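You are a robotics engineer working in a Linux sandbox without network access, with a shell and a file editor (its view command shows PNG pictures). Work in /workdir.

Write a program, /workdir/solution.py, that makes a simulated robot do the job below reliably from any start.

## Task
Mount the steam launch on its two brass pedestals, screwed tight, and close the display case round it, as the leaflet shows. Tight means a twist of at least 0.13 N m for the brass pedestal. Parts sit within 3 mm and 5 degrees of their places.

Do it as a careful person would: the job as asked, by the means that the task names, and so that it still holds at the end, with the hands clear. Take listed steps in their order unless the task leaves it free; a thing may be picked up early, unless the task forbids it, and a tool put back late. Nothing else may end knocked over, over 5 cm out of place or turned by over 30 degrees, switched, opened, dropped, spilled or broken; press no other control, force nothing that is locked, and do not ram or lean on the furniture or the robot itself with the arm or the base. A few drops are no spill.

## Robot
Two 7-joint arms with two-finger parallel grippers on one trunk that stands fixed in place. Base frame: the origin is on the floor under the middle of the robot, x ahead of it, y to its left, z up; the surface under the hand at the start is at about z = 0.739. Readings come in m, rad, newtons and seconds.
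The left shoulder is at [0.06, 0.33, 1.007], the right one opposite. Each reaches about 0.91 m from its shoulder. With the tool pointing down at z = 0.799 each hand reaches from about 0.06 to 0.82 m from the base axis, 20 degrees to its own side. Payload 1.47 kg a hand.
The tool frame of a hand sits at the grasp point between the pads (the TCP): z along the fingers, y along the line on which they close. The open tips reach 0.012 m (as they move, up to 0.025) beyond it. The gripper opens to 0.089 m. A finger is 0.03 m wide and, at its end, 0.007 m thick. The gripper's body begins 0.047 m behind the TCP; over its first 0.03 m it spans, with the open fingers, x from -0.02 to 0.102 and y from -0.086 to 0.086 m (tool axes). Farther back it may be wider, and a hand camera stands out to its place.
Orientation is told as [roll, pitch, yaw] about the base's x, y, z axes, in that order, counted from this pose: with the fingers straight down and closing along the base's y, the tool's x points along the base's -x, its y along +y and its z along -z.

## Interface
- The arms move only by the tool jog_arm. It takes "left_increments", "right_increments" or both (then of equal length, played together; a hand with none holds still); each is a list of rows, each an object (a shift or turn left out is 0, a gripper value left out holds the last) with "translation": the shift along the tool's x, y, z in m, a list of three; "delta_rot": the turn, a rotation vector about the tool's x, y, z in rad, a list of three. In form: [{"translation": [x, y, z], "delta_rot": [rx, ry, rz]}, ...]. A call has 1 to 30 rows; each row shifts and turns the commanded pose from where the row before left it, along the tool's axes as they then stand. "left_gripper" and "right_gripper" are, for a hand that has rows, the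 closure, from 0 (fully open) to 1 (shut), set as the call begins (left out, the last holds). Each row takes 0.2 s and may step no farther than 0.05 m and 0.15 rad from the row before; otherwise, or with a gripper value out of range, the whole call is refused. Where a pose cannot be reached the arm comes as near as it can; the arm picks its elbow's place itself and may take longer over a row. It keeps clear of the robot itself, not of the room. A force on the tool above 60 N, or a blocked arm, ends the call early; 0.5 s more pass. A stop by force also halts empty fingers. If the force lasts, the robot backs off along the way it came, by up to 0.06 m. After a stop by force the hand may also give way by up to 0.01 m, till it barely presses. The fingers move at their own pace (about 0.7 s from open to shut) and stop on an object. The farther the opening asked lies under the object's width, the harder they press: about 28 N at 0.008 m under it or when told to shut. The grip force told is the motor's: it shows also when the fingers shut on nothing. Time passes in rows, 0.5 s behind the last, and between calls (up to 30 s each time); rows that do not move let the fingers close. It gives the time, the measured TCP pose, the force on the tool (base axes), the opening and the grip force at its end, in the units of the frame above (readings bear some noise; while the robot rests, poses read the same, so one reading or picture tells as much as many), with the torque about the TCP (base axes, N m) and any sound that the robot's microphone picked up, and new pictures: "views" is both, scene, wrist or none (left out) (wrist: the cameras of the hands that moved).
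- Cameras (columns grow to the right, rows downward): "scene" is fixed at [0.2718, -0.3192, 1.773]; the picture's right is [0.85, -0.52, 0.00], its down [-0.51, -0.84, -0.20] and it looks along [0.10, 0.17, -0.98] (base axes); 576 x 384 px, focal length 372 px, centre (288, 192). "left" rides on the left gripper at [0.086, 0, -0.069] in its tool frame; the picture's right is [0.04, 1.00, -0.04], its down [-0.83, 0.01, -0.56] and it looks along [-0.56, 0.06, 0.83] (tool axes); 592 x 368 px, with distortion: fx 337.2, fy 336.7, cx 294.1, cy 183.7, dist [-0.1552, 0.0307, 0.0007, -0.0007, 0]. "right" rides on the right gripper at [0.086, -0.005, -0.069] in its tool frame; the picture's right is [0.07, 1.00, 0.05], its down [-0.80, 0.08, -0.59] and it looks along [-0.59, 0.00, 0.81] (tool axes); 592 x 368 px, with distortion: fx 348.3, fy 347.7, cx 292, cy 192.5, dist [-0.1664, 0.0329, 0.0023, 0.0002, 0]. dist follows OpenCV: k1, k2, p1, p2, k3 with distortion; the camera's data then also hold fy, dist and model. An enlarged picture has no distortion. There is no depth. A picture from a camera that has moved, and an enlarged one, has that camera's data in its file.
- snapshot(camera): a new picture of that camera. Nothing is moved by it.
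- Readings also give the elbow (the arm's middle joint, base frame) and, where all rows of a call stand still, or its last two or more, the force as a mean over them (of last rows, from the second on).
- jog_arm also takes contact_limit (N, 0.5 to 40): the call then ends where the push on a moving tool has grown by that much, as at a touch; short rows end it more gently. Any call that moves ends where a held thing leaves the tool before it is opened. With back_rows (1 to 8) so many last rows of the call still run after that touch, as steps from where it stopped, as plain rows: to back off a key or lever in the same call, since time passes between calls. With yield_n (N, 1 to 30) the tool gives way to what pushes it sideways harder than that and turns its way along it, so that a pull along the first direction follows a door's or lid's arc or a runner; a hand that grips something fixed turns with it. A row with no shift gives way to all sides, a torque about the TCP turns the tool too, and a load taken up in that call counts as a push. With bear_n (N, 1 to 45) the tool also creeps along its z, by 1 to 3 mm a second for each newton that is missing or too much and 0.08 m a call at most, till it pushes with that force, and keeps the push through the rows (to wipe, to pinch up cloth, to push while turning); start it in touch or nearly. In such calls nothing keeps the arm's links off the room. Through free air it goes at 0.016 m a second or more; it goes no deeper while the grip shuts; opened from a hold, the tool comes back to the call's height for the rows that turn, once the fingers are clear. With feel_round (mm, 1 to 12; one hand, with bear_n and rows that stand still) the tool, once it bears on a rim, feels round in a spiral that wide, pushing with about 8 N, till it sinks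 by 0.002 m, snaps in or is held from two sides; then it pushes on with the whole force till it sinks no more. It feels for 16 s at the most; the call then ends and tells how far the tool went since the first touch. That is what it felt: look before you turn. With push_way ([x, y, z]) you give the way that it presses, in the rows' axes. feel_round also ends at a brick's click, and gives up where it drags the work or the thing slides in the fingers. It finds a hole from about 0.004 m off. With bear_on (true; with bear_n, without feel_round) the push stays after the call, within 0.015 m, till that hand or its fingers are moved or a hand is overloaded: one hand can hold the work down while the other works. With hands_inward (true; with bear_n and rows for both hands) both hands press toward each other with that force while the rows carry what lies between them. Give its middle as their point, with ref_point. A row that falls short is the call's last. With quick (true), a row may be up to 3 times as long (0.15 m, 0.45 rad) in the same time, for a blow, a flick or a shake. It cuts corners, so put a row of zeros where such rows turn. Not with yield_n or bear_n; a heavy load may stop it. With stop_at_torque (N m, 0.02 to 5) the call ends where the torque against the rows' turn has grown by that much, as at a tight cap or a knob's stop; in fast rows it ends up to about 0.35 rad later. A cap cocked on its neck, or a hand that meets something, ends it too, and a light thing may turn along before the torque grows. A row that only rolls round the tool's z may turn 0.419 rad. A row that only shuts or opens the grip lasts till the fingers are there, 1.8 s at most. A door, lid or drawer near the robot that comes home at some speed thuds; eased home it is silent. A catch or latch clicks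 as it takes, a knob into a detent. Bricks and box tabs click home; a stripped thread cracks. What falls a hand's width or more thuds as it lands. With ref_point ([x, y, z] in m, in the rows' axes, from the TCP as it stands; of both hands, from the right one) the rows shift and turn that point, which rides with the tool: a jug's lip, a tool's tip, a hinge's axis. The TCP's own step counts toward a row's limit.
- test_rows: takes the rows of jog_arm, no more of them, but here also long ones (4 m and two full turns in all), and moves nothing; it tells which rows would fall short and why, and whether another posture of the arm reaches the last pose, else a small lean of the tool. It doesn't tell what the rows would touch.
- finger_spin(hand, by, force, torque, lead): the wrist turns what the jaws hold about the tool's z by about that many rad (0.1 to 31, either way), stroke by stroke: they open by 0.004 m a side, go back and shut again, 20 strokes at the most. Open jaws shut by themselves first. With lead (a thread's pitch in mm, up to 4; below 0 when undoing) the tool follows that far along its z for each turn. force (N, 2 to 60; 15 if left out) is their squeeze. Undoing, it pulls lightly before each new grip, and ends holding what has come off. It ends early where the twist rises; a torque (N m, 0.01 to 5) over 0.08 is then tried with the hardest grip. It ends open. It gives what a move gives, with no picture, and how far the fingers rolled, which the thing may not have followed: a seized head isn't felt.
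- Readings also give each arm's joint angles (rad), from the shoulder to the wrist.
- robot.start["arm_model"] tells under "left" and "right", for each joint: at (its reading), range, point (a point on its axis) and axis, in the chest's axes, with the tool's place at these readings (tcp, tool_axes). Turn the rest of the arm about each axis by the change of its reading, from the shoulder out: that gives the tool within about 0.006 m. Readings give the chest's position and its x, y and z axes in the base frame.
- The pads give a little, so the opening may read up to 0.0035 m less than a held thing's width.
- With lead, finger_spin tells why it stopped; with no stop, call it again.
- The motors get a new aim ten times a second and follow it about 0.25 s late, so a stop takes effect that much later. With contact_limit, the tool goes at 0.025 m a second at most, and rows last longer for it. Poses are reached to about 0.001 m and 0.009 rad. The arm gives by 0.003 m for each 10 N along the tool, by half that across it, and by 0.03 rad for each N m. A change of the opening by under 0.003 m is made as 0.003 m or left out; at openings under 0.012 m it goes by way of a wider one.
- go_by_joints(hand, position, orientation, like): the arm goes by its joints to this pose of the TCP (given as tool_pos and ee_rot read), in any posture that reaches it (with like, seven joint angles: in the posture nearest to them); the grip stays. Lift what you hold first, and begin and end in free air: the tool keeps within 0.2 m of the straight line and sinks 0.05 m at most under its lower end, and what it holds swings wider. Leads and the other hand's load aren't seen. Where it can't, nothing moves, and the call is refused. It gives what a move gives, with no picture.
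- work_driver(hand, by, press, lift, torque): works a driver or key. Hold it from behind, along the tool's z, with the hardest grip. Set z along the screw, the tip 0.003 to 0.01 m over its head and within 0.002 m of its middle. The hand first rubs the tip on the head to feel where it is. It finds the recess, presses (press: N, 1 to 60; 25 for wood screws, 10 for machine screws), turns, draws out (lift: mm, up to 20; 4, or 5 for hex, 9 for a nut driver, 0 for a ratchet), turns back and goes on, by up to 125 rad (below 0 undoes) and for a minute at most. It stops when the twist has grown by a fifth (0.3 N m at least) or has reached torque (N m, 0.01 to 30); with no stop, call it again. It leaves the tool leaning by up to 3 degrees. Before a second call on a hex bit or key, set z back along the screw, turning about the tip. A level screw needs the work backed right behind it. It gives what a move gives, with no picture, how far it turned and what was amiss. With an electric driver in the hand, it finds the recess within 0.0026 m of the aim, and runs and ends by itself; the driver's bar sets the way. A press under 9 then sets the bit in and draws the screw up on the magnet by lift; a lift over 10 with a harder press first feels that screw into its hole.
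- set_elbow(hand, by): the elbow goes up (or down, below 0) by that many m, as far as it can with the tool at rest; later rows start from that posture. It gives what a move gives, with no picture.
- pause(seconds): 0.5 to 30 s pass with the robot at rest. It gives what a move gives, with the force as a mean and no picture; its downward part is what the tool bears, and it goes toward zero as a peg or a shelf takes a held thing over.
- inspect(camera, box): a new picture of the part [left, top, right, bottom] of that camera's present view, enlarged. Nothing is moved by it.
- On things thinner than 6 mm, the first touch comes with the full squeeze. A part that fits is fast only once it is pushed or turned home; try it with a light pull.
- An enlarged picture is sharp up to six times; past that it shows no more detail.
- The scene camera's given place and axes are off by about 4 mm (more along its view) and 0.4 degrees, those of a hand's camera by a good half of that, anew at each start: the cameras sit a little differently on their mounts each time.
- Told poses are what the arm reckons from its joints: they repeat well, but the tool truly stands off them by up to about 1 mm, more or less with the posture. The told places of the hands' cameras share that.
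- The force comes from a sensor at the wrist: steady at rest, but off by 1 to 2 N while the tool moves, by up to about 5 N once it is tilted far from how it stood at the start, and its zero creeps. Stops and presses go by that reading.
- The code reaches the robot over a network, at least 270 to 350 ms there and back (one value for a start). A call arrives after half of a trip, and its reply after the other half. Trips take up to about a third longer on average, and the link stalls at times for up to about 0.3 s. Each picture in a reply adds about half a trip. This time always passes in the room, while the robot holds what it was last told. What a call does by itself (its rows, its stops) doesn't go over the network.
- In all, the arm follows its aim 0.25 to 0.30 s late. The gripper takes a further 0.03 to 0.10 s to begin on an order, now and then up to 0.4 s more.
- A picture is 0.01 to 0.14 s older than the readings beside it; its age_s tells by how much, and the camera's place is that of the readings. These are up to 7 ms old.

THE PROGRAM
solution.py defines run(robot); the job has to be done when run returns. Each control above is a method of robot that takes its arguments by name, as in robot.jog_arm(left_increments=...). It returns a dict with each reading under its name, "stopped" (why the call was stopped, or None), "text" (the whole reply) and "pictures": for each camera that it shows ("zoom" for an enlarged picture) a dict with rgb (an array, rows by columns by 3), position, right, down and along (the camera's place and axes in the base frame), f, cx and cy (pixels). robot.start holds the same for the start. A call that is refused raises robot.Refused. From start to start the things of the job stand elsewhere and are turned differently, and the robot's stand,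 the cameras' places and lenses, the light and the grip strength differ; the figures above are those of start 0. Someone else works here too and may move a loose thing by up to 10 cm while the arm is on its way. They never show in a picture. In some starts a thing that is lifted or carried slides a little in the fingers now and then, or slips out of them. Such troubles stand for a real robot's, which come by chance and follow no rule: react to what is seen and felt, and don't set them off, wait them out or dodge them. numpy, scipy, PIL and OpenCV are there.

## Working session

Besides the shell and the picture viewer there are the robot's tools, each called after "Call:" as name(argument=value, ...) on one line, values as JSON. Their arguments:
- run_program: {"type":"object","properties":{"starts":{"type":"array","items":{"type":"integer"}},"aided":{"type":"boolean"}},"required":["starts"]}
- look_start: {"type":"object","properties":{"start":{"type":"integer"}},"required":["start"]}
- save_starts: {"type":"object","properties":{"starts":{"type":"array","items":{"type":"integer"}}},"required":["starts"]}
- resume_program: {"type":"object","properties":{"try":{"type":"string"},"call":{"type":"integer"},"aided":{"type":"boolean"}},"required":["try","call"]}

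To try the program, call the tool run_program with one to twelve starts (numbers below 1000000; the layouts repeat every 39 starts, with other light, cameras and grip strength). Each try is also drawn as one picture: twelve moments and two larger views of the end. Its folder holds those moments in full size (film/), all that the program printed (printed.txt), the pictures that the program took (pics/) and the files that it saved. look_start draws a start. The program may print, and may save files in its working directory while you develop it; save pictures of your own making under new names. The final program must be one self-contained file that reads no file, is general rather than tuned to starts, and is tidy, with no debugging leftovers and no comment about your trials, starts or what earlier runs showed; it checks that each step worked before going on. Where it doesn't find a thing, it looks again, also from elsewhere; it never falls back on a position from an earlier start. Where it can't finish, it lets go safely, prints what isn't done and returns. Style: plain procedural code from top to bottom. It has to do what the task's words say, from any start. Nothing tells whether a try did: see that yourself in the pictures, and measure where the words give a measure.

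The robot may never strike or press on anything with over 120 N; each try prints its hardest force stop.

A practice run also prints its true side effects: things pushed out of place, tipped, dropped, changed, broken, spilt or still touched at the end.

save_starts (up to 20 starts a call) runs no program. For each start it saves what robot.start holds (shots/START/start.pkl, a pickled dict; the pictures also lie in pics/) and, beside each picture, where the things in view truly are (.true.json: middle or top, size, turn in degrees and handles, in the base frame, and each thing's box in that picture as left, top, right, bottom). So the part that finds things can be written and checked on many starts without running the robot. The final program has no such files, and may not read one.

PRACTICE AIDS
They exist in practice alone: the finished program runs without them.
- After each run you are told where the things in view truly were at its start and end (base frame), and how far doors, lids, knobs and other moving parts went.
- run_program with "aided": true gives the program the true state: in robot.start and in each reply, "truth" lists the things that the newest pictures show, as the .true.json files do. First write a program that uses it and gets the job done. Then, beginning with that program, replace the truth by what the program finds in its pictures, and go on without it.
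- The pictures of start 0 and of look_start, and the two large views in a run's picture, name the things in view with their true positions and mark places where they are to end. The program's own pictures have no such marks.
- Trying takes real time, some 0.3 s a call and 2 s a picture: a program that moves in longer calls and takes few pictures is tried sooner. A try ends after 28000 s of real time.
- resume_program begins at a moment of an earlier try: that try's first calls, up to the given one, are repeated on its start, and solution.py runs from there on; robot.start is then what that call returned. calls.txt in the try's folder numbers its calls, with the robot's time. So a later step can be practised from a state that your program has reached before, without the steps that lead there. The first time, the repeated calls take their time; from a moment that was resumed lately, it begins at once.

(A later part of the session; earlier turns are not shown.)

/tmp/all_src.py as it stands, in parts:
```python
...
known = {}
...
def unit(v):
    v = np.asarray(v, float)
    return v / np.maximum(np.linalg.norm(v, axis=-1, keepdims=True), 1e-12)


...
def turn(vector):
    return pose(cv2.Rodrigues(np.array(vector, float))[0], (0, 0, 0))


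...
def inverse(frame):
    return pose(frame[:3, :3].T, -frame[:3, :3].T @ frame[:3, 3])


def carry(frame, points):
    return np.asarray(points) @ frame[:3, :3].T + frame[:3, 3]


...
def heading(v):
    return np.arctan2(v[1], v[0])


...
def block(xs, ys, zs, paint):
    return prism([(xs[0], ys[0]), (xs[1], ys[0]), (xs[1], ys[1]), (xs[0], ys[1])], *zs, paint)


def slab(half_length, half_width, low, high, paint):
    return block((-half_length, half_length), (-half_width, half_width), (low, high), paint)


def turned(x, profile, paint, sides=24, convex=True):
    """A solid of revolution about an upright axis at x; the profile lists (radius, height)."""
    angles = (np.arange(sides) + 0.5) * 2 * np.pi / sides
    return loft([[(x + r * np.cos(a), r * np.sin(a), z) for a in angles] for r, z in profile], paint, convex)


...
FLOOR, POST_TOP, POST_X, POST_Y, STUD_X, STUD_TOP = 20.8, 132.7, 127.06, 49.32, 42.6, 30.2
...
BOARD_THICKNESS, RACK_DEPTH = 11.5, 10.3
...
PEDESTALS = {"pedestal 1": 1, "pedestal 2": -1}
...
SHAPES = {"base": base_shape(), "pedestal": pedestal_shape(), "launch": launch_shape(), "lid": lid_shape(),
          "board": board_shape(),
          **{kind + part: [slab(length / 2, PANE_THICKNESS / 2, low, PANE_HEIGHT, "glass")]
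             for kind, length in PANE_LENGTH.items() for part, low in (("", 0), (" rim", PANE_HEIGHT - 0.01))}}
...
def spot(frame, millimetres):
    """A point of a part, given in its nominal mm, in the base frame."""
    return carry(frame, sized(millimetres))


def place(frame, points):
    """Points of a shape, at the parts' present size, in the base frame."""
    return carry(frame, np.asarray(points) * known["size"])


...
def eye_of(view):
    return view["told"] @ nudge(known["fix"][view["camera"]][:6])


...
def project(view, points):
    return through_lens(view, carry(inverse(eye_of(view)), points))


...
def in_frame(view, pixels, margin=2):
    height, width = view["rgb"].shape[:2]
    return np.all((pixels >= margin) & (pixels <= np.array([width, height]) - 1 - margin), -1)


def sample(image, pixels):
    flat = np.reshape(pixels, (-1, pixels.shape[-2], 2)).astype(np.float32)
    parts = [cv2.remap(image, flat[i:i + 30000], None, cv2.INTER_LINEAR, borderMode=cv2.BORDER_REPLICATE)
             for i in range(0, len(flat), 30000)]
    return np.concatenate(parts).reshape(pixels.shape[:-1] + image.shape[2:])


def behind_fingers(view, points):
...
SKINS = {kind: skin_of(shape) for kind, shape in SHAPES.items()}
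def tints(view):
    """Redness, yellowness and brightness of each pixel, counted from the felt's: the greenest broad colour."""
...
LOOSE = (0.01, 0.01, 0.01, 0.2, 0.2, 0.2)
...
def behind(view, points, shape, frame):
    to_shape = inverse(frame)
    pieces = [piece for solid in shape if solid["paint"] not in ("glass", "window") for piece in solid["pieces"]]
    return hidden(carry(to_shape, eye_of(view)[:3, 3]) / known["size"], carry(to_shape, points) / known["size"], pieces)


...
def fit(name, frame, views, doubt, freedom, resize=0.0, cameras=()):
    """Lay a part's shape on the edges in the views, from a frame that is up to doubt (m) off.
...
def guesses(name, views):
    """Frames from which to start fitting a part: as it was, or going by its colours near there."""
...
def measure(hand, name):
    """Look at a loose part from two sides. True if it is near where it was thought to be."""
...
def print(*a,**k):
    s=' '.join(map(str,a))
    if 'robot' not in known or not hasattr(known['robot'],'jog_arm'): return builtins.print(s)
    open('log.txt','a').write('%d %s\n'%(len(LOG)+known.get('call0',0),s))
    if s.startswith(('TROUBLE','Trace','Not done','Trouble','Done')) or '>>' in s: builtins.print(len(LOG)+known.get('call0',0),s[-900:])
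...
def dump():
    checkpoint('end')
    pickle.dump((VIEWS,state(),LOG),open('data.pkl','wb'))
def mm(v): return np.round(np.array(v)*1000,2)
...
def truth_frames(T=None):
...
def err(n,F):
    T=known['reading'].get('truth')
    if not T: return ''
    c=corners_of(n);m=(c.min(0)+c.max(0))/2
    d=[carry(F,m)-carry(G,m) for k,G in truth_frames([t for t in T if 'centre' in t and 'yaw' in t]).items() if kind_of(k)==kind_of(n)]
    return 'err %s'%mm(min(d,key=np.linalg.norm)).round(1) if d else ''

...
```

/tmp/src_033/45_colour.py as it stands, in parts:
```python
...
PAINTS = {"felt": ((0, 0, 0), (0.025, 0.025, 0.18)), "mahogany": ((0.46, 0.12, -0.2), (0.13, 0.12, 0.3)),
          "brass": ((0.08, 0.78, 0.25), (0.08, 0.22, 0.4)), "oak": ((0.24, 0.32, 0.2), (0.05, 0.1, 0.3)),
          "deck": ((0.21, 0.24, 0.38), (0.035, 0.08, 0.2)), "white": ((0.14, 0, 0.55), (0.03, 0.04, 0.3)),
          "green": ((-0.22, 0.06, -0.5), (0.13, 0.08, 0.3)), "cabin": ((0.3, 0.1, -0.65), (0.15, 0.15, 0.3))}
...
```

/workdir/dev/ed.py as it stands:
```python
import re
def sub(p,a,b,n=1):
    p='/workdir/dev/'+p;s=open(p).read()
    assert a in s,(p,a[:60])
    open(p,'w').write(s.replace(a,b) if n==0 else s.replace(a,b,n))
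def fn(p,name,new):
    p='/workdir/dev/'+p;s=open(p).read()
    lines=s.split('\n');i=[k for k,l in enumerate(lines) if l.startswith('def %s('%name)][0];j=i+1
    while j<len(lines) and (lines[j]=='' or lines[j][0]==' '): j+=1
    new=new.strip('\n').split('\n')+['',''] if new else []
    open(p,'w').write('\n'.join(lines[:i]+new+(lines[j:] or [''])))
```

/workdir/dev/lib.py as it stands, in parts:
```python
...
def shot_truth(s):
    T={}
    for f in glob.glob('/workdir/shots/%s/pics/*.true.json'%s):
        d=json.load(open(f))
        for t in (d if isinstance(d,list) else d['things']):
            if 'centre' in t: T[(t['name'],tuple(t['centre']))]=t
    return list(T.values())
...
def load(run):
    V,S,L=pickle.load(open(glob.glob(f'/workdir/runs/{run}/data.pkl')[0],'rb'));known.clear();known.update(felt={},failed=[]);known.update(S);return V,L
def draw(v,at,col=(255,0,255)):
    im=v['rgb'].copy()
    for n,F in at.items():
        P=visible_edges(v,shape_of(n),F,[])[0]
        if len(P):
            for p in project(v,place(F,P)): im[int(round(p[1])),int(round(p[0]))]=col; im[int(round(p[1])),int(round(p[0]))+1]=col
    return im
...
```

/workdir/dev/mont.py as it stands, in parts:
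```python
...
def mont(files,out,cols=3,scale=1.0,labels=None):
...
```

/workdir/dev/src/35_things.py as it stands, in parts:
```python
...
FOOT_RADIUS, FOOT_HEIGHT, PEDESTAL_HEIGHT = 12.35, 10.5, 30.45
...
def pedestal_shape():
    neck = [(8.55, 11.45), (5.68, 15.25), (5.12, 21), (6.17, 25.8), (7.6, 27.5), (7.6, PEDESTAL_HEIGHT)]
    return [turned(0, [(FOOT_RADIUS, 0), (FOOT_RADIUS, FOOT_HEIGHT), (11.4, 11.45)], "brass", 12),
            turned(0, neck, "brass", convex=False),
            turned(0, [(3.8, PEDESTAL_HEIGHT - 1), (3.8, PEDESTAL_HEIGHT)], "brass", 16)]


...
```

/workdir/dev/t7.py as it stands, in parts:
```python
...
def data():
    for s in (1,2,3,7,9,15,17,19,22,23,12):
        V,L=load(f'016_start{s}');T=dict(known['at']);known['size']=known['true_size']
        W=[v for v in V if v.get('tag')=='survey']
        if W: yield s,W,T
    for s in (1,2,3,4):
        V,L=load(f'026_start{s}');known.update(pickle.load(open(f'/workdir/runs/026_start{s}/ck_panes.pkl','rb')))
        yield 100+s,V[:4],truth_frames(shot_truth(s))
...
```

View /tmp/a.png

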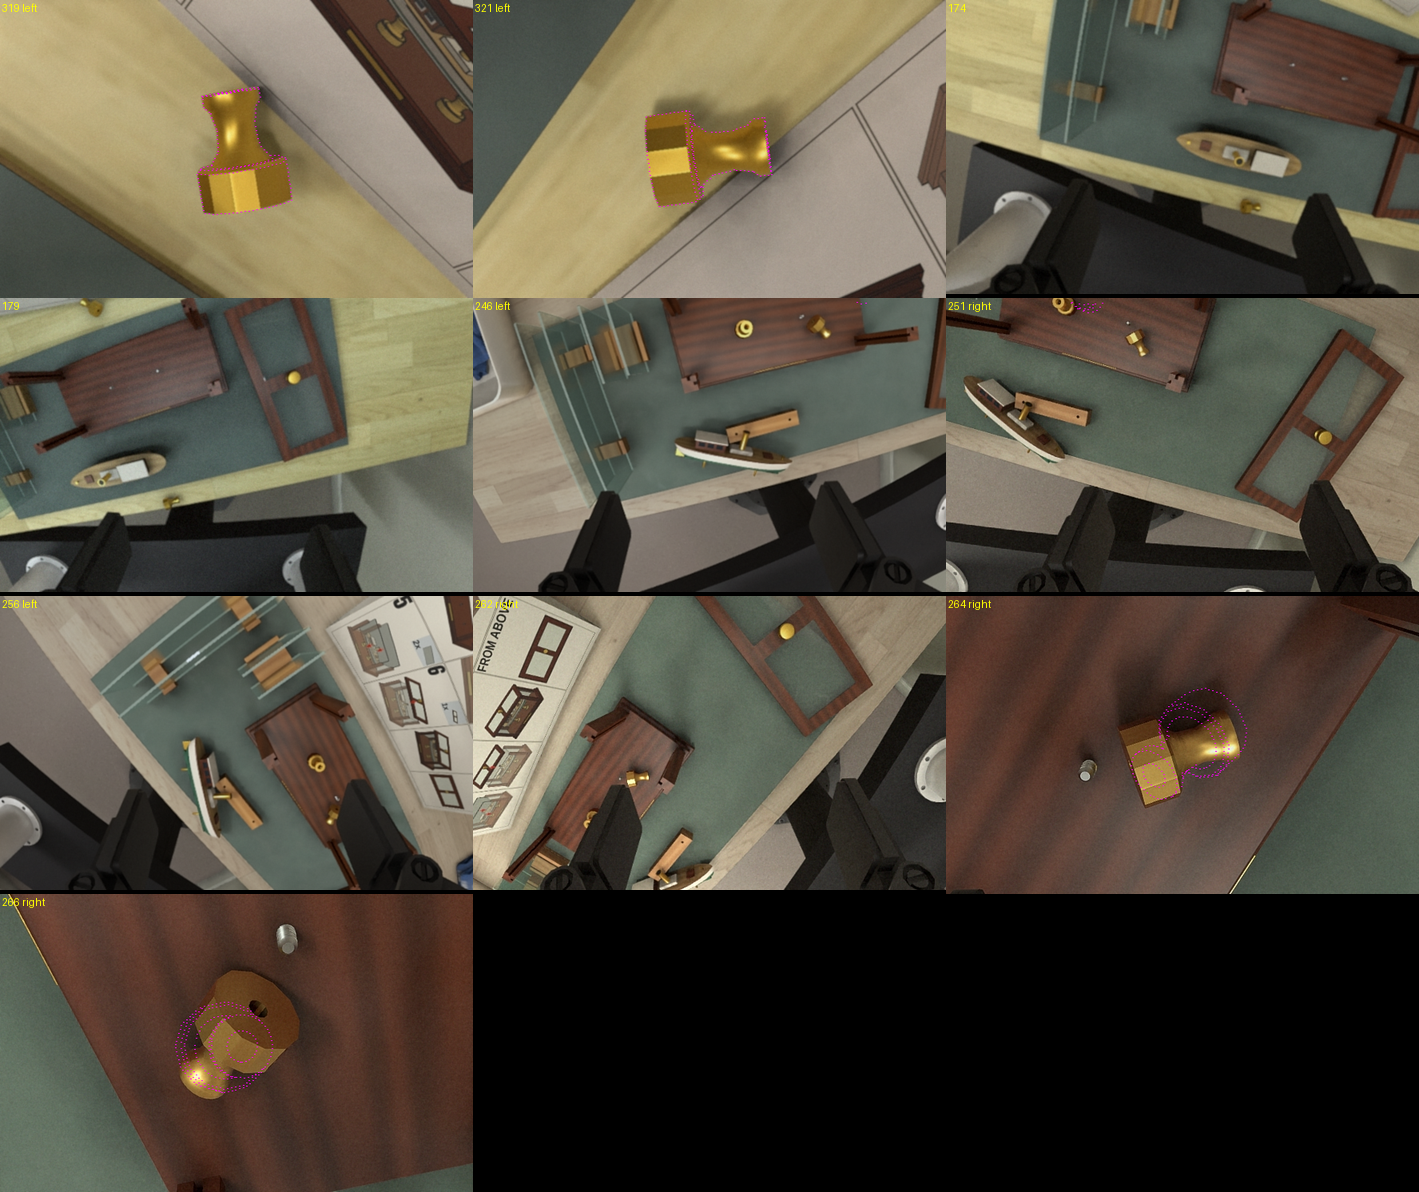

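```bash
cd /workdir/dev && cat src/45_colour.py
```

```text
# ---------------------------------------------------------------- finding things by their colours

# Mean and spread of each paint's redness, yellowness and brightness, counted from the board's felt.
PAINTS = {"felt": ((0, 0, 0), (0.025, 0.025, 0.18)), "mahogany": ((0.46, 0.12, -0.2), (0.13, 0.12, 0.3)),
          "brass": ((0.08, 0.78, 0.25), (0.08, 0.22, 0.4)), "oak": ((0.24, 0.32, 0.2), (0.05, 0.1, 0.3)),
          "deck": ((0.21, 0.24, 0.38), (0.035, 0.08, 0.2)), "white": ((0.14, 0, 0.55), (0.03, 0.04, 0.3)),
          "green": ((-0.22, 0.06, -0.5), (0.13, 0.08, 0.3)), "cabin": ((0.3, 0.1, -0.65), (0.15, 0.15, 0.3))}


def skin_of(shape, count=900):
    """Points spread evenly over the shape's outside, with their normals and paints."""
    corners, paints = [], []
    for solid in shape:
        rings, ahead = solid["rings"], np.roll(solid["rings"], -1, 1)
        middles = rings.mean(1, keepdims=True) + 0 * rings
        for paint, facets in ((solid["paint"], (rings[:-1], ahead[:-1], ahead[1:])),
                              (solid["paint"], (rings[:-1], ahead[1:], rings[1:])),
                              (solid["paint"], (middles[0], ahead[0], rings[0])),
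                              (solid.get("top", solid["paint"]), (middles[-1], rings[-1], ahead[-1]))):
            corners.append(np.stack(facets, -2).reshape(-1, 3, 3))
            paints += [paint] * len(corners[-1])
    corners = np.concatenate(corners)
    areas = np.cross(corners[:, 1] - corners[:, 0], corners[:, 2] - corners[:, 0])
    sizes = np.linalg.norm(areas, axis=1)
    which = CHANCE.choice(len(sizes), count, p=sizes / sizes.sum())
    points = np.einsum("nc,nck->nk", CHANCE.dirichlet((1, 1, 1), count), corners[which])
    normals = unit(areas[which])
    bare = np.all([((points + 0.03 * MM * normals) @ piece[:, :3].T + piece[:, 3]).max(1) > 0
                   for solid in shape for piece in solid["pieces"]], 0)
    return points[bare], normals[bare], np.array(paints)[which][bare]


SKINS = {kind: skin_of(shape) for kind, shape in SHAPES.items()}


def tints(view):
    """Redness, yellowness and brightness of each pixel, counted from the felt's: the greenest broad colour."""
    red, green, blue = np.moveaxis(np.log(cv2.GaussianBlur(view["rgb"].astype(np.float32), (0, 0), 0.7) + 6), -1, 0)
    tint = np.stack([red - green - 0.3 * (green - blue), green - blue, (red + green) / 2], -1)
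    some = tint[::3, ::3].reshape(-1, 3)
    enough = len(some) // 25
    felt = known["felt"].get(view["camera"], (-0.14, 0.11, 4.45))
    some = some[np.all(np.abs(some - felt) < (0.1 if view["camera"] in known["felt"] else 0.2, 0.22, 0.4), 1)]
    if len(some) > enough:
        felt = np.median(some[np.argsort(some[:, 0])[enough // 2:enough * 3]], 0)
        for _ in range(5):
            felt = np.median(some[np.argsort(np.abs((some - felt) / (1, 2, 15)).max(1))[:max(enough, len(some) // 3)]], 0)
        known["felt"].setdefault(view["camera"], felt)
    return tint - np.float32(felt)


def paint_density(tint, paint):
    mean, spread = np.float32(PAINTS[paint])
    return np.exp(-0.5 * np.sum(((tint - mean) / spread) ** 2, -1)) / (15.75 * spread.prod())


def picture_density(tint):
    """How common each pixel's colour is in its picture."""
    cell = np.array([0.025, 0.03, 0.12])
    index = np.ravel_multi_index(np.moveaxis((tint / cell + (24, 12, 20)).astype(int), -1, 0), (64, 64, 32), "clip")
    counts = np.bincount(index.ravel(), minlength=64 * 64 * 32).reshape(64, 64, 32)
    return ndimage.gaussian_filter(counts / index.size / cell.prod(), 1.0).ravel()[index]


def cover(view, points):
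    """The pixels within the outline of the points."""
    mask = np.zeros(view["rgb"].shape[:2], np.uint8)
    pixels = project(view, points)
    pixels = pixels[np.abs(pixels).max(1) < 5000]
    if len(pixels):
        cv2.fillConvexPoly(mask, cv2.convexHull(pixels.round().astype(np.int32)), 1)
    return cv2.dilate(mask, np.ones((7, 7), np.uint8)) > 0


def unobstructed(view):
    shown = np.pad(np.ones(np.subtract(view["rgb"].shape[:2], 2), bool), 1)
    for finger in finger_corners(view["width"]):
        shown &= ~cover(view, carry(view["tool"], finger))
    return shown


def evidence(view, name):
    """For each paint of the thing, a map of how much the pixels speak for it, the other things allowed for."""
    tint, shown = tints(view), unobstructed(view)
    usual = picture_density(tint) if name == "launch" else np.sqrt(0.3 * picture_density(tint))
    for shape, frame in things_but(name, view=view):
        for solid in shape:
            if solid["paint"] in PAINTS and solid["paint"] != "felt":
                lines = place(frame, np.linspace(solid["edges"][:, 0], solid["edges"][:, 1], 4))
                covered = cover(view, lines.reshape(-1, 3))
                usual[covered] += 2 * paint_density(tint[covered], solid["paint"])
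    odds = {paint: paint_density(tint, paint) / usual for paint in sorted(set(SKINS[kind_of(name)][2]) & set(PAINTS))}
    return {paint: np.float32(shown * np.log((9 + 36 * ratio) / (15 + ratio))) for paint, ratio in odds.items()}


def colour_scores(name, frames, views, maps, count=900):
    """How well the pictures' colours agree with the thing standing in each of the frames."""
    points, normals, paints = (part[:count] for part in SKINS[kind_of(name)])
    total = np.zeros(len(frames))
    for view, paint_maps in zip(views, maps):
        seen = np.float32(inverse(eye_of(view)) @ frames)
        axes = seen[:, :3, :3].transpose(0, 2, 1)
        for paint, paint_map in paint_maps.items():
            if np.any(paints == paint):
                local = np.float32(points[paints == paint] * known["size"]) @ axes + seen[:, None, :3, 3]
                facing = -np.sum(np.float32(normals[paints == paint]) @ axes * local, 2) / np.linalg.norm(local, axis=2)
                total += np.sum(np.maximum(facing, 0) * sample(paint_map, through_lens(view, local)), 1)
    return total / len(points) / len(views)


def resting(name, rotations, points):
    """Frames with these rotations, the thing's middle over the points and its lowest corner at their height."""
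    corners = corners_of(name)
    frames = pose(rotations, points - rotations @ ((corners.min(0) + corners.max(0)) / 2))
    frames[:, 2, 3] = points[:, 2] - (rotations[:, 2] @ corners[ConvexHull(corners).vertices].T).min(1)
    return frames


def hunt(name, views, ground, low, high, tries=30000):
    """The frame that fits the colours best, between low and high x, y, height, yaw, pitch and roll on the ground."""
    maps = [evidence(view, name) for view in views]
    length = np.ptp(corners_of(name), axis=0).max()
    stride = np.array([0.1 * length + 0.002, 0.1 * length + 0.002, 0.008, 0.2 + 0.008 / length, 0.12, 0.3])
    values = CHANCE.uniform(low, high, (tries, 1, 6))
    for count, kept, brood in ((60, 1500, 1), (200, 240, 12), (200, 100, 25), (200, 50, 40), (300, 24, 50),
                               (300, 12, 60), (500, 6, 70), (500, 4, 80), (500, 2, 100), (900, 1, 100), (900, 1, 1)):
        rows = values.reshape(-1, 6)
        frames = ground @ resting(name, Rotation.from_euler("ZYX", rows[:, 3:]).as_matrix(), rows[:, :3])
        scores = colour_scores(name, frames, views, maps, count).reshape(values.shape[:2])
        best = values[np.arange(len(values)), scores.argmax(1)][np.argsort(-scores.max(1))[:kept]]
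        steps = CHANCE.normal(size=(len(best), brood, 6)) * stride * np.linspace(0, 1, brood)[:, None]
        values, stride = np.clip(best[:, None] + steps, low, high), 0.8 * stride
    known["score"] = scores.max()  # DEV
    return frames[scores.argmax()]
```

```bash
cd /workdir/dev && ./r <<'E'
d=[]
for s in SHOTS:
    T=shot_truth(s);F=truth_frames(T)
    l=[t for t in T if 'leaflet' in t['name']]
    if 'board' in F and l:
        B=F['board']
        if B[0,0]<0: B=B@turn(np.pi*Z)
        d.append((*mm(carry(inverse(B),l[0]['centre']))[:2].round(),round((l[0]['yaw']-np.degrees(heading(B[:3,0])))%180-90),*mm(l[0]['size'])))
d=np.array(d);print(len(d),np.percentile(d,[0,10,25,50,75,90,100],axis=0))
V,L=load('035_start21')
v=[v for v in V if v['call']==264][0];t=tints(v);print(v['rgb'].shape)
for nm,(x,y) in dict(dark=(1180,735),dark2=(1150,730),bright=(1150,765),foot=(1160,790),floor=(1050,700),floor2=(1100,830),shadow=(1170,690)).items():
    x=int((x-946)/473*v['rgb'].shape[1]);y=int((y-596)/298*v['rgb'].shape[0]);print(nm,v['rgb'][y,x],t[y-3:y+3,x-3:x+3].mean((0,1)).round(2))
V,L=load('035_start31')
ims=[];lab=[]
for v in V:
    B=v['at'].get('board')
    if B is None or v['dist'] is not None: continue
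    p=project(v,spot(B,[(85,220,14),(95,300,14)]))
    if in_frame(v,p,20).all() and v['call']>300: ims.append(draw(v,{'board':B}));lab.append(str(v['call']))
print(lab);mont(ims[-4:],'/tmp/a.png',2,1.1,lab[-4:])
E
```

```text
20 [[ 284.   -117.    -13.    420.    193.    265.  ]
 [ 306.9   -90.     -9.2   420.    193.    265.  ]
 [ 312.25  -58.5    -1.75  420.    193.    265.  ]
 [ 324.    -21.5     3.    420.    193.    265.  ]
 [ 340.75    3.5     5.75  420.    193.    265.  ]
 [ 354.     67.5     8.    420.    193.    265.  ]
 [ 354.    106.      9.    420.    193.    265.  ]]
(373, 592, 3)
dark [60 28 13] [ 0.57  0.48 -0.67]
dark2 [83 50 20] [ 0.43  0.56 -0.22]
bright [176 143  71] [0.19 0.52 0.52]
foot [171 136  68] [0.19 0.53 0.55]
floor [71 44 36] [ 0.5   0.08 -0.39]
floor2 [89 72 59] [ 0.35 -0.02 -0.04]
shadow [63 45 37] [ 0.46  0.03 -0.45]
['348', '350', '360', '362', '365', '380', '394', '396', '399', '414', '418', '424', '428', '431', '434', '445', '447', '479']
```

View /tmp/a.png

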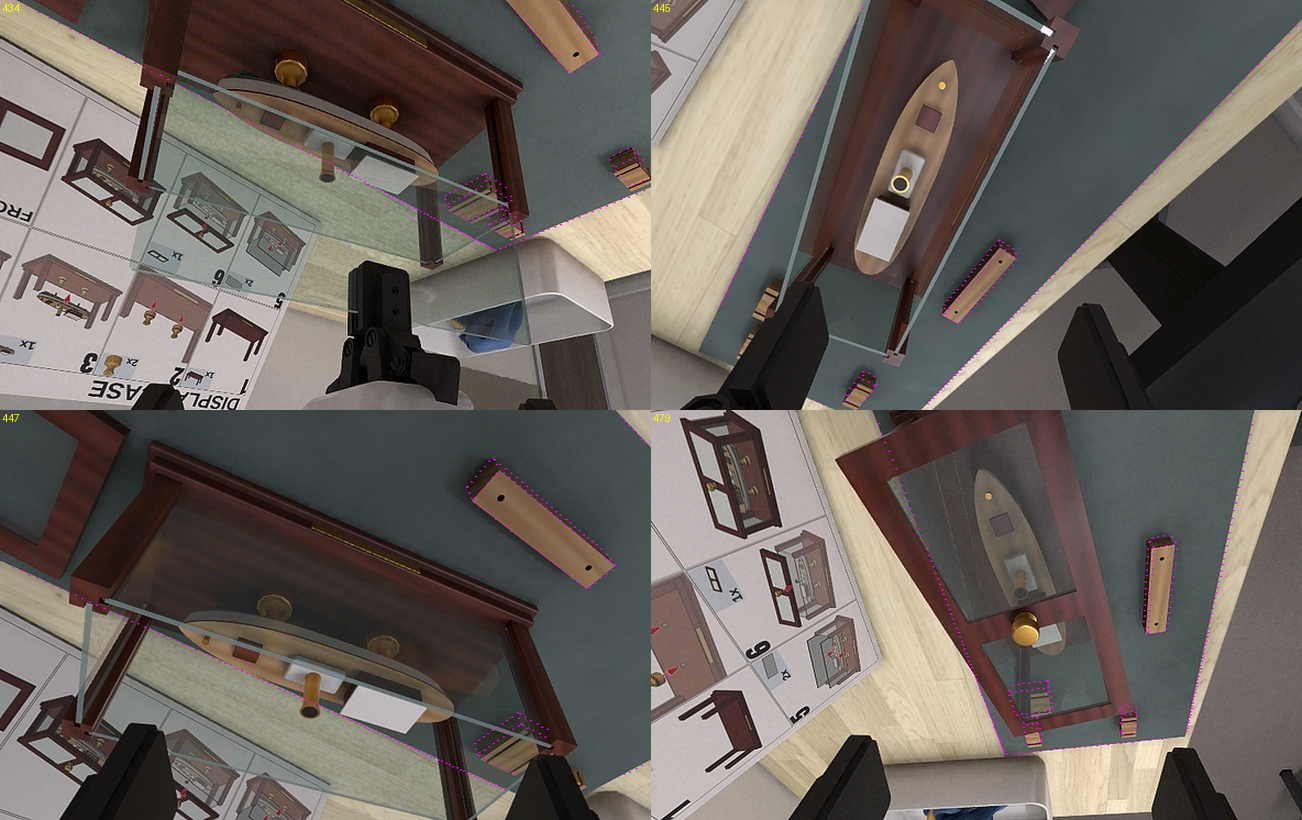

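```bash
cd /workdir/dev && for s in 31 15 23; do ./lg 035_start$s 50 125 | grep "feel\|  rack\| rack"; done; ./lg 035_start19 122 140 | grep "feel\|down"; ./r <<'E'
ims=[];lab=[]
def rack(h=20.5,g=1.9,w=7.5):
    out=[slab(156.4, 369.5, -BOARD_THICKNESS, 0, "felt"), block((-97.5, -75), (0, 112), (0, 20.5), "oak")]
    for xs,ys in (((-69,-47),(282,316.5)),((84,106),(282,316.5)),((56,114),(202.5,236.5))):
        for y in ys:
            for s in(-1,1): out.append(block(xs,(y+s*g,y+s*w),(0,h),'oak'))
    return out
SHAPES['board']=rack()
for run in ('035_start19','035_start15'):
  V,L=load(run);k=0
  for v in V:
    B=v['at'].get('board')
    if B is None or v['dist'] is not None or not 55<v['call']<85: continue
    p=project(v,spot(B,[(85,220,14),(95,300,14)]))
    if in_frame(v,p,20).all() and k<3:
        c=p.mean(0).astype(int);im=draw(v,{'board':B});x0=np.clip(c[0]-110,0,im.shape[1]-220);y0=np.clip(c[1]-90,0,im.shape[0]-180)
        ims.append(im[y0:y0+180,x0:x0+220]);lab.append(str(v['call']));k+=1
print(lab);mont(ims,'/tmp/a.png',3,2.1,lab)
E
```

```text
64 rack [-0.78 -0.87 -1.3 10.67] [True, True, True, False]
82 feel (0, 0, 0) [0.06 0.7 -10.17] mm [2. -0.8 0.9] mrad [0.4 -0.4 1.5] [0.02, 0.01, 0.01]
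64 rack [1.31 0.2 1.61 10.65] [True, True, True, False]
82 feel (0, 0, 0) [0.04 -0.06 -10.42] mm [-2. -2.1 -0.1] mrad [0.8 -0.2 -0.7] [0.05, 0.12, 0.01]
74 rack [0.25 -0.36 0.19 14.14] [True, True, True, False]
92 feel (0, 0, 0) [0.64 -0.18 -9.24] mm [-0. -3.4 -4.7] mrad [0. -0.3 1.3] [0.0, -0.05, 0.0]
122 feel (0, -1.3, 0) [1. -1.02 6.49] mm [2. -4.7 2.9] mrad [-2.6 -0.3 10.6] [-0.04, -0.22, 0.02]
127 feel (0, 2.6, 0) [-0.35 2.25 6.53] mm [-4.9 -3.6 -3.8] mrad [-1. -0.7 7.6] [0.0, -0.14, -0.01]
133 feel (0, -2.6, 0) [-1.3 -2.41 -9.84] mm [-2. 5.3 1.6] mrad [0.4 -0.1 -0.1] [0.02, 0.01, -0.01]
136 down 1.0 [-0.7 -2.34 0.13] mm [0. 1.3 -0.8] mrad [-1.2 0.5 4.9]
['64', '66', '68', '67', '69', '71']
```

View /tmp/a.png

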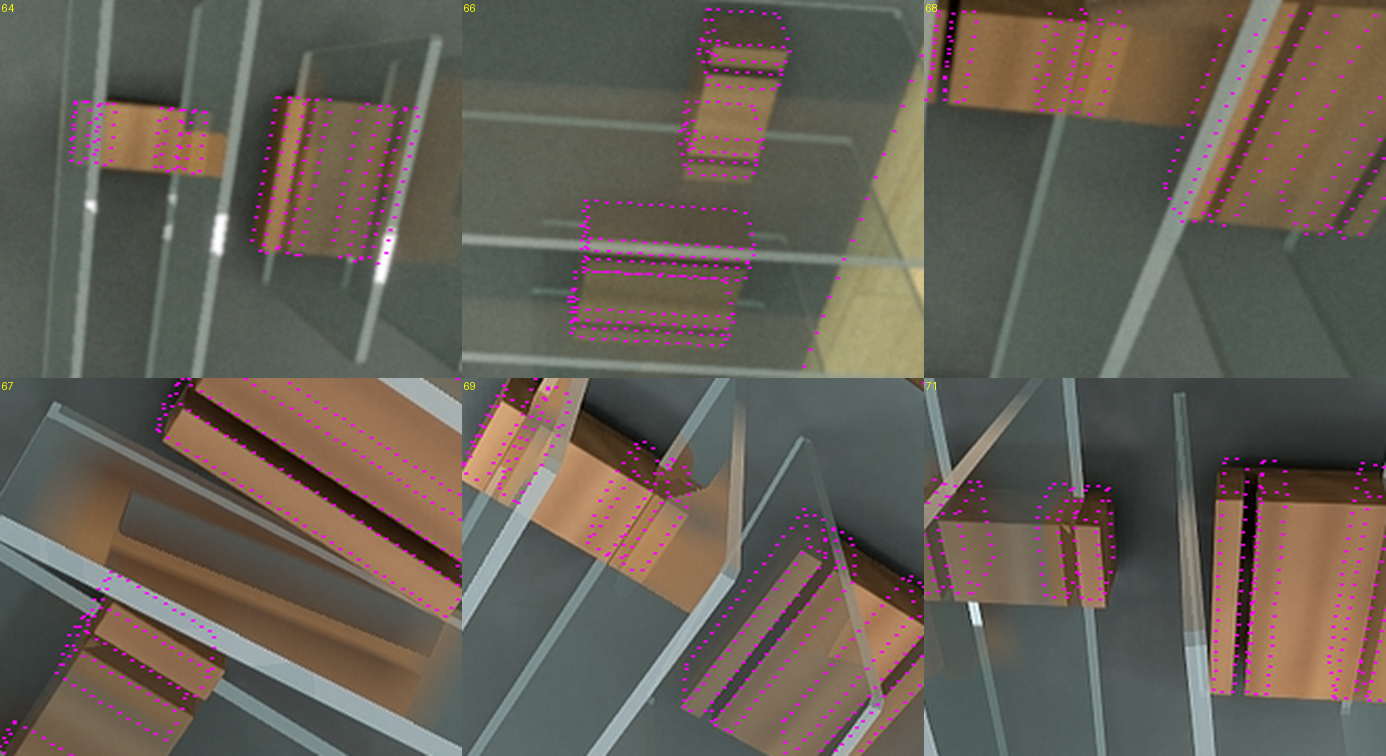

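```bash
cd /workdir/dev && ls -d /workdir/runs/0[23]*/data.pkl | wc -l; df -h /workdir | tail -1; cat > pedset.py <<'E'
import re
S=[]
for p in sorted(glob.glob('/workdir/runs/0[23]*/data.pkl')):
    run=p.split('/')[3]
    if run<'026' or not os.path.exists(p.replace('data.pkl','log.txt')): continue
    try: V,L=load(run)
    except Exception as e: continue
    if known.get('call0',0): continue
    for l in open(p.replace('data.pkl','log.txt')):
        m=re.match(r'(\d+) measure (pedestal \d) \w+ ([\d.]+) err \[(.*)\] (\S+)',l)
        if m:
            c=int(m[1]);vs=[v for v in V if v['call']<=c][-2:]
            S.append(dict(run=run,call=c,name=m[2],sup=float(m[3]),up=float(m[5]),views=vs,truth=L[c-1][2].get('truth'),k={k:known[k] for k in('fix','size','felt','mount')}))
pickle.dump(S,open('/tmp/pedset.pkl','wb'));print(len(S),np.histogram([s['sup'] for s in S],[0,.5,.62,.7,.8,.9,1.01])[0])
E
./r < pedset.py; ./r <<'E'
A={'floor':[],'felt':[]};M=[]
for p in sorted(glob.glob('/workdir/runs/03[1345]*/data.pkl')):
    V,L=load(p.split('/')[3]);n=0
    for v in V[::2]:
        if v['camera']=='scene' or 'pedestal 2' not in v['at'] or v['held']: continue
        for nm in PEDESTALS:
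            F=v['at'][nm]
            on=abs(F[2,3]-v['at']['base'][2,3]-.021)<.001 and F[2,2]>.999
            if not on or n>5 or np.linalg.norm(v['at']['launch'][:3,3]-F[:3,3])<.07: continue
            P,N,_=SKINS['pedestal'];W=place(F,P);e=eye_of(v)[:3,3]
            ok=(np.sum((N@F[:3,:3].T)*unit(e-W),1)>.6)&in_frame(v,project(v,W))&~behind_fingers(v,W)&~behind(v,W,SHAPES['base'],v['at']['base'])
            if ok.sum()>50:
                t=tints(v);A['floor'].append(sample(t,project(v,W[ok])));n+=1
                W=spot(v['at']['base'],[(x,y,FLOOR) for x in(-80,-10,0,10,80) for y in (-30,-15,15,30)]);ok=in_frame(v,project(v,W))&~behind_fingers(v,W)
                if ok.any(): M.append(sample(t,project(v,W[ok])))
a=np.concatenate(A['floor']);print(len(A['floor']))
for lo,hi in((-2,-.8),(-.8,-.4),(-.4,0),(0,.4),(.4,2)):
    b=a[(a[:,2]>lo)&(a[:,2]<hi)];print(lo,hi,round(len(b)/len(a),2),np.percentile(b[:,0],[16,50,84]).round(2),np.percentile(b[:,1],[16,50,84]).round(2))
print(np.percentile(np.concatenate(M),[5,16,50,84,95],axis=0).round(2))
E
```

```text
55
/dev/vda        252G   12G   70G  14% /
305 [ 57   4   6   9  64 165]
78
-2 -0.8 0.03 [0.26 0.52 0.73] [0.47 0.75 1.03]
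-0.8 -0.4 0.07 [0.24 0.42 0.6 ] [0.52 0.91 1.16]
-0.4 0 0.24 [0.1  0.22 0.31] [0.66 0.87 1.23]
0 0.4 0.44 [0.1  0.19 0.25] [0.62 0.75 0.97]
0.4 2 0.22 [0.07 0.15 0.21] [0.5  0.66 0.84]
[[ 0.34  0.01 -0.52]
 [ 0.38  0.04 -0.42]
 [ 0.49  0.14 -0.23]
 [ 0.56  0.22 -0.05]
 [ 0.62  0.28  0.06]]
```

```bash
cd /workdir/dev && python3 - <<'E'
from ed import *
sub('src/45_colour.py','''"cabin": ((0.3, 0.1, -0.65), (0.15, 0.15, 0.3))}''','''"cabin": ((0.3, 0.1, -0.65), (0.15, 0.15, 0.3)),
          "brass that mirrors wood": ((0.32, 0.68, -0.1), (0.16, 0.17, 0.45))}''')
fn('src/45_colour.py','paint_density','''
def paint_density(tint, paint):
    looks = np.float32([look for name, look in PAINTS.items() if name.startswith(paint)])
    return sum(np.exp(-0.5 * np.sum(((tint - mean) / spread) ** 2, -1)) / (15.75 * spread.prod())
               for mean, spread in looks)
''')
sub('src/45_colour.py','''            felt = np.median(some[np.argsort(np.abs((some - felt) / (1, 2, 15)).max(1))[:max(enough, len(some) // 3)]], 0)
''','''            nearest = np.argsort(np.abs((some - felt) / (1, 2, 15)).max(1))
            felt = np.median(some[nearest[:max(enough, len(some) // 3)]], 0)
''')
E
cat > pedtest.py <<'E'
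import sys
S=pickle.load(open('/tmp/pedset.pkl','rb'))
load('035_start21')
k=int(sys.argv[1]);_p=builtins.print
sel=[s for i,s in enumerate(S) if s['sup']<.8 or i%5==0]
for s in sel[k::2]:
    known.update(s['k']);known['at']={n:f.copy() for n,f in s['views'][-1]['at'].items()};known['reading']['truth']=s['truth'];known['held']={}
    if s['truth']:
        e=err(s['name'],known['at'][s['name']]);d=np.linalg.norm(np.fromstring(e[5:-1],sep=' ')) if e else 999
        if d>40 and s['sup']<.3: continue
    look_round=lambda *a:s['views']
    out=[];print=lambda *a:out.append(a)
    measure('left',s['name']);o=out[-1]
    if abs(o[3]-s['sup'])>.08 or (o[3]<.62 and d<30): _p(s['run'],s['call'],round(d),s['sup'],s['up'],'->',o[3],o[4],o[5])
E
(./r 0 < pedtest.py > /tmp/o0 &  ./r 1 < pedtest.py > /tmp/o1; wait); sort /tmp/o0 /tmp/o1 | sed 's/  */ /g' | awk '!/035_start21/ || (n++<6)'
```

```text
026_start1 203 12 0.41 0.95 -> 0.96 err [-0.2 0.9 -0. ] -0.001
027_start4 69 4 0.36 0.853 -> 0.98 err [-0.2 1.2 -0.1] 0.0
027_start6 156 4 0.32 0.994 -> 0.89 err [-0.2 0.6 0.1] -0.234
027_start9 166 6 0.32 0.855 -> 0.95 err [-0.4 -0. -0.9] -0.235
027_start9 182 2 0.36 0.659 -> 0.96 err [-0.3 -0.3 -0.8] -0.234
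028_start2 192 23 0.41 0.99 -> 0.66 err [ -1.3 1. -21. ] -1.0
028_start7 263 296 0.31 0.981 -> 0.45 err [-156.1 -257.2 -26.9] -0.967
028_start7 283 295 0.32 0.921 -> 0.4 err [-155.5 -256.6 -28. ] -0.988
028_start7 430 295 0.43 0.004 -> 0.33 err [-161.5 -248. -31.7] 0.112
028_start7 450 358 0.31 -0.096 -> 0.39 err [ 83.4 340.9 -31.2] -0.966
028_start7 594 357 0.3 0.993 -> 0.46 err [ 92.2 323.4 -47.6] 0.09
034_start29 164 9 0.62 0.999 -> 0.6 err [-0.1 -0. 1.7] 0.999
035_start21 205 4 0.61 1.0 -> 0.58 err [ 0.1 -0.7 -10.4] -0.992
035_start21 266 2 0.4 -0.984 -> 0.91 err [-0.6 -0.5 0.2] -0.235
035_start21 290 2 0.51 -0.17 -> 0.94 err [-0.5 -0.6 0.3] -0.234
035_start21 315 5 0.47 -0.107 -> 0.78 err [-0.6 -0.2 0.5] -0.233
035_start21 339 4 0.48 -0.08 -> 0.94 err [-0.5 -0.7 0.4] -0.235
035_start21 364 1 0.52 -0.093 -> 0.91 err [-0.4 -0.5 0.6] -0.236
```

```bash
cd /workdir/dev && ./r <<'E'
S=pickle.load(open('/tmp/pedset.pkl','rb'))
load('035_start21');ims=[];lab=[]
for s in S:
  if (s['run'],s['call']) in(('028_start2',192),('034_start29',164),('035_start21',205)):
    known.update(s['k']);known['at']={n:f.copy() for n,f in s['views'][-1]['at'].items()};known['reading']['truth']=s['truth'];known['held']={}
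    n=s['name'];fits=[fit(n,F,s['views'],.0015,LOOSE) for F in guesses(n,s['views'])]
    print(s['run'],[(round(float(f[1]),2),round(float(f[0][2,2]),1)) for f in fits],mm(known['fix'][s['views'][0]['camera']]))
    F=max(fits,key=lambda f:f[1])[0]
    print([round(fit(n,F,[v],.0015,LOOSE)[1],2) for v in s['views']])
    for v in s['views']: ims.append(draw(v,{n:F})[40:330,150:440]);lab.append(s['run'])
mont(ims,'/tmp/a.png',3,1.4,lab)
E
```

```text
028_start2 [(0.1, 0.9), (0.44, 1.0), (0.48, 1.0), (0.44, 1.0), (0.57, -1.0), (0.67, -1.0), (0.63, -1.0), (0.27, 0.3), (0.25, 0.3), (0.31, 0.5), (0.24, 0.5), (0.24, 0.6), (0.27, 0.6), (0.26, 0.1), (0.3, 0.1), (0.26, 0.2), (0.25, 0.5), (0.34, 0.5), (0.23, 0.5)] [-2.84  0.96 -0.93 -0.42 -1.82 -1.88  0.98]
[np.float64(0.68), np.float64(0.75)]
034_start29 [(0.36, 0.7), (0.59, 1.0), (0.63, 1.0), (0.61, 1.0), (0.45, -1.0), (0.45, -1.0), (0.47, -1.0), (0.34, 0.3), (0.36, 0.4), (0.34, 0.3), (0.34, 0.3), (0.34, 0.2), (0.33, 0.5), (0.33, 0.2), (0.31, 0.4), (0.34, 0.2), (0.33, 0.3), (0.36, 0.3), (0.36, 0.3)] [-0.45 -0.22  1.64  3.67  0.49  1.18 -0.62]
[np.float64(0.91), np.float64(0.85)]
035_start21 [(0.57, 1.0), (0.57, 1.0), (0.52, 1.0), (0.56, 1.0), (0.6, -1.0), (0.51, -1.0), (0.59, -1.0), (0.34, 0.0), (0.41, 0.3), (0.39, 0.0), (0.38, 0.5), (0.33, 0.3), (0.38, 0.5), (0.44, 0.2), (0.38, 0.2), (0.36, 0.2), (0.37, 0.4), (0.42, 0.3), (0.42, 0.4)] [-0.65  1.33 -4.79 -1.73 -0.11 -1.58 -2.58]
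[np.float64(0.69), np.float64(0.51)]
```

View /tmp/a.png

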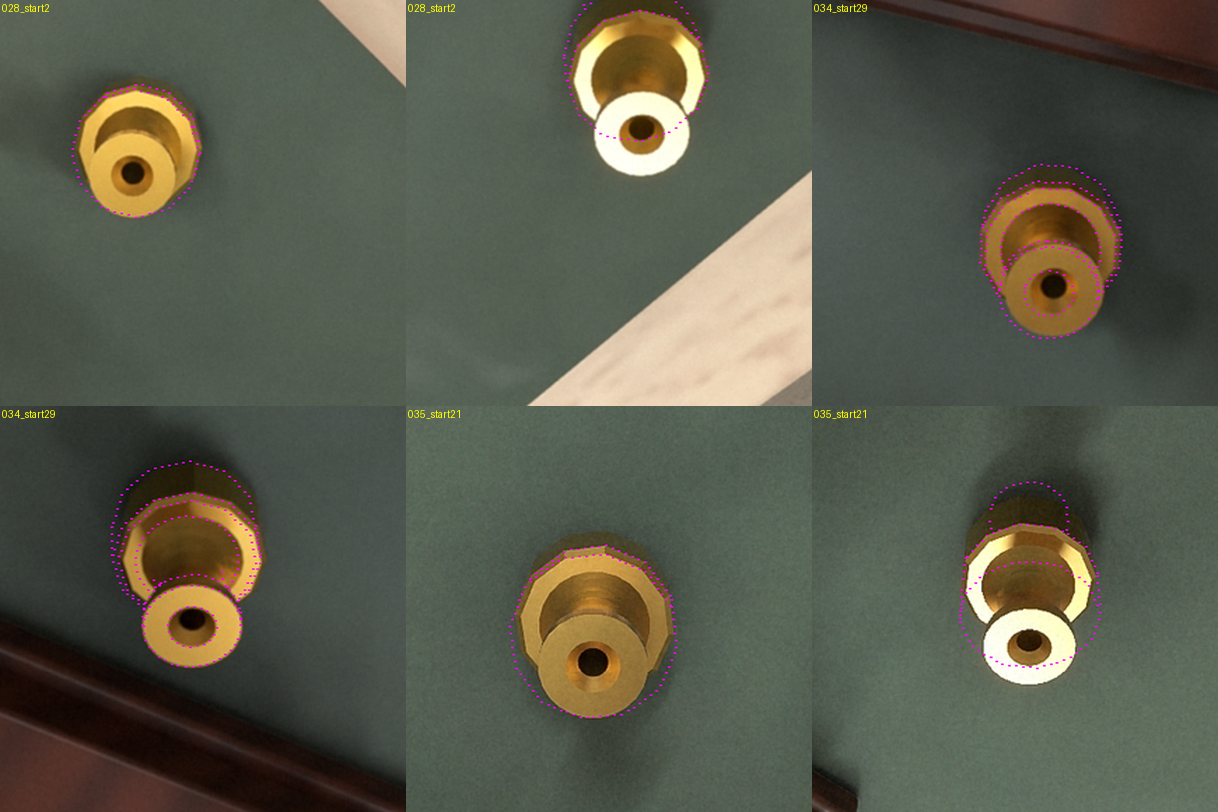

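```bash
cd /workdir/dev && python3 - <<'E'
from ed import *
sub('src/35_things.py','''            turned(0, [(3.8, PEDESTAL_HEIGHT - 1), (3.8, PEDESTAL_HEIGHT)], "brass", 16)]''','''            turned(0, [(3.8, PEDESTAL_HEIGHT - 1), (3.8, PEDESTAL_HEIGHT)], "brass", 16),
            turned(0, [(2.8, 0), (2.8, 1)], "brass", 16)]''')
E
cat > pedtest2.py <<'E'
import sys
S=pickle.load(open('/tmp/pedset.pkl','rb'))
load('035_start21')
k=int(sys.argv[1])
sel=[s for i,s in enumerate(S) if s['sup']<.8 or i%8==0 or s['up']<-.9]
for s in sel[k::2]:
    known.update(s['k']);known['at']={n:f.copy() for n,f in s['views'][-1]['at'].items()};known['reading']['truth']=s['truth'];known['held']={}
    if s['sup']<.25: continue
    n=s['name'];fits=[fit(n,F,s['views'],.0015,LOOSE) for F in guesses(n,s['views'])]
    R={}
    for F,sup in fits:
        a=np.mean([fit(n,F,[v],.001,(.001,)*3+(.01,.01,.1))[1] for v in s['views']])
        c='up' if F[2,2]>.7 else 'dn' if F[2,2]<-.7 else 'ly'
        R[c]=max(R.get(c,(0,0,'')),(round(float(a),2),round(float(sup),2),err(n,F)))
    o=sorted(R.items(),key=lambda x:-x[1][0])
    print(s['run'][1:].replace('start',''),s['call'],o[0][0],*o[0][1],'|',o[1][0],*o[1][1][:2])
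E
(./r 0 < pedtest2.py > /tmp/o0 &  ./r 1 < pedtest2.py > /tmp/o1; wait); cat /tmp/o0 /tmp/o1 | sort -k4 -n | sed 's/  */ /g' | awk '$4<.86 || $5<.72 || $3=="dn" || $(NF-1)>.7'; cat /tmp/o0 /tmp/o1 | wc -l
```

```text
26_1 221 ly 0.17 0.17 err [-127.5 -130.8 28.5] | dn 0.17 0.14
31_18 121 ly 0.26 0.24 err [ 11.5 -108.4 30. ] | up 0.22 0.15
28_7 206 ly 0.33 0.25 err [ 92.9 331.7 -44. ] | dn 0.3 0.34
28_7 493 ly 0.33 0.31 err [ 93.5 333.9 -39.6] | dn 0.32 0.32
28_7 514 up 0.33 0.3 err [-151.5 -250.4 -14.8] | dn 0.31 0.28
28_7 554 ly 0.33 0.27 err [ 90.9 333.4 -37.8] | dn 0.32 0.24
28_7 594 dn 0.33 0.33 err [ 81.8 339.3 -32.4] | ly 0.31 0.28
28_7 407 ly 0.34 0.31 err [ 90.9 333. -41.7] | dn 0.31 0.33
28_7 188 dn 0.35 0.35 err [ 83.8 341.8 -30.9] | ly 0.31 0.3
28_7 304 ly 0.35 0.34 err [ 92.7 332.8 -41. ] | dn 0.33 0.31
28_7 450 dn 0.35 0.33 err [ 83.4 341. -31.2] | ly 0.34 0.33
28_7 472 dn 0.35 0.34 err [ 83.7 340.9 -31.5] | up 0.31 0.29
28_7 225 dn 0.36 0.37 err [ 83.4 342.1 -31.2] | ly 0.3 0.3
28_7 365 dn 0.36 0.34 err [ 83.3 341.4 -31.1] | up 0.34 0.32
28_7 388 dn 0.36 0.32 err [ 83.3 341.4 -31.5] | ly 0.33 0.34
27_9 150 ly 0.37 0.3 err [15.2 11.1 17.6] | dn 0.37 0.33
28_7 323 dn 0.37 0.35 err [ 83.5 342.1 -31.3] | ly 0.32 0.29
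28_7 343 dn 0.37 0.34 err [ 83.6 342.4 -30.8] | ly 0.32 0.3
28_7 430 dn 0.41 0.38 err [-154.9 -255.9 -26.8] | up 0.39 0.33
28_7 573 up 0.41 0.38 err [-152.6 -248.9 -21.8] | dn 0.41 0.43
28_7 263 dn 0.43 0.45 err [-152.4 -252.6 -23.9] | up 0.36 0.29
28_7 283 dn 0.43 0.42 err [-155.6 -256.9 -28.1] | up 0.34 0.32
28_7 243 dn 0.44 0.42 err [-156.4 -255. -25.6] | ly 0.37 0.28
28_2 192 dn 0.54 0.54 err [ 1.1 1. -18.7] | up 0.51 0.5
35_21 205 up 0.74 0.58 err [ 0.2 -1.6 -7.1] | dn 0.63 0.67
33_29 335 up 0.82 0.82 err [-0.3 -0.2 1.6] | dn 0.53 0.51
33_29 471 up 0.82 0.81 err [-0.8 -0.5 1.2] | dn 0.51 0.47
26_3 2212 up 0.84 0.83 err [-0.4 -0.1 0.4] | dn 0.47 0.41
34_29 200 up 0.88 0.64 err [-0.2 0.1 1.6] | dn 0.59 0.56
33_29 196 up 0.89 0.7 err [ 0.2 -0.2 1.3] | dn 0.54 0.56
34_29 164 up 0.89 0.63 err [ 0.2 -0. 1.5] | dn 0.52 0.48
33_29 161 up 0.9 0.73 err [-0.6 -0.1 1. ] | dn 0.78 0.62
33_29 266 up 0.9 0.77 err [-0.4 -0.7 1.7] | dn 0.74 0.66
33_29 584 up 0.9 0.69 err [-0.6 -0.4 1. ] | dn 0.6 0.51
28_11 120 up 0.91 0.71 err [ 0.6 -0.8 -0.3] | dn 0.6 0.6
34_8 325 up 0.92 0.69 err [0.3 0.8 3.1] | dn 0.49 0.45
31_18 245 up 0.93 0.69 err [-1.3 -1.5 -2.1] | dn 0.42 0.43
35_31 117 up 0.93 0.91 err [ 0.4 -0.1 0.2] | dn 0.74 0.72
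35_8 80 up 0.93 0.69 err [1.4 1.3 0.4] | dn 0.52 0.48
33_29 128 ly 0.94 0.71 err [-0.2 -0.4 1.5] | dn 0.42 0.4
34_8 174 up 0.94 0.66 err [1.2 0.5 3.6] | dn 0.57 0.55
31_18 141 ly 0.96 0.68 err [-0.2 -0.5 0.1] | dn 0.36 0.4
100
```

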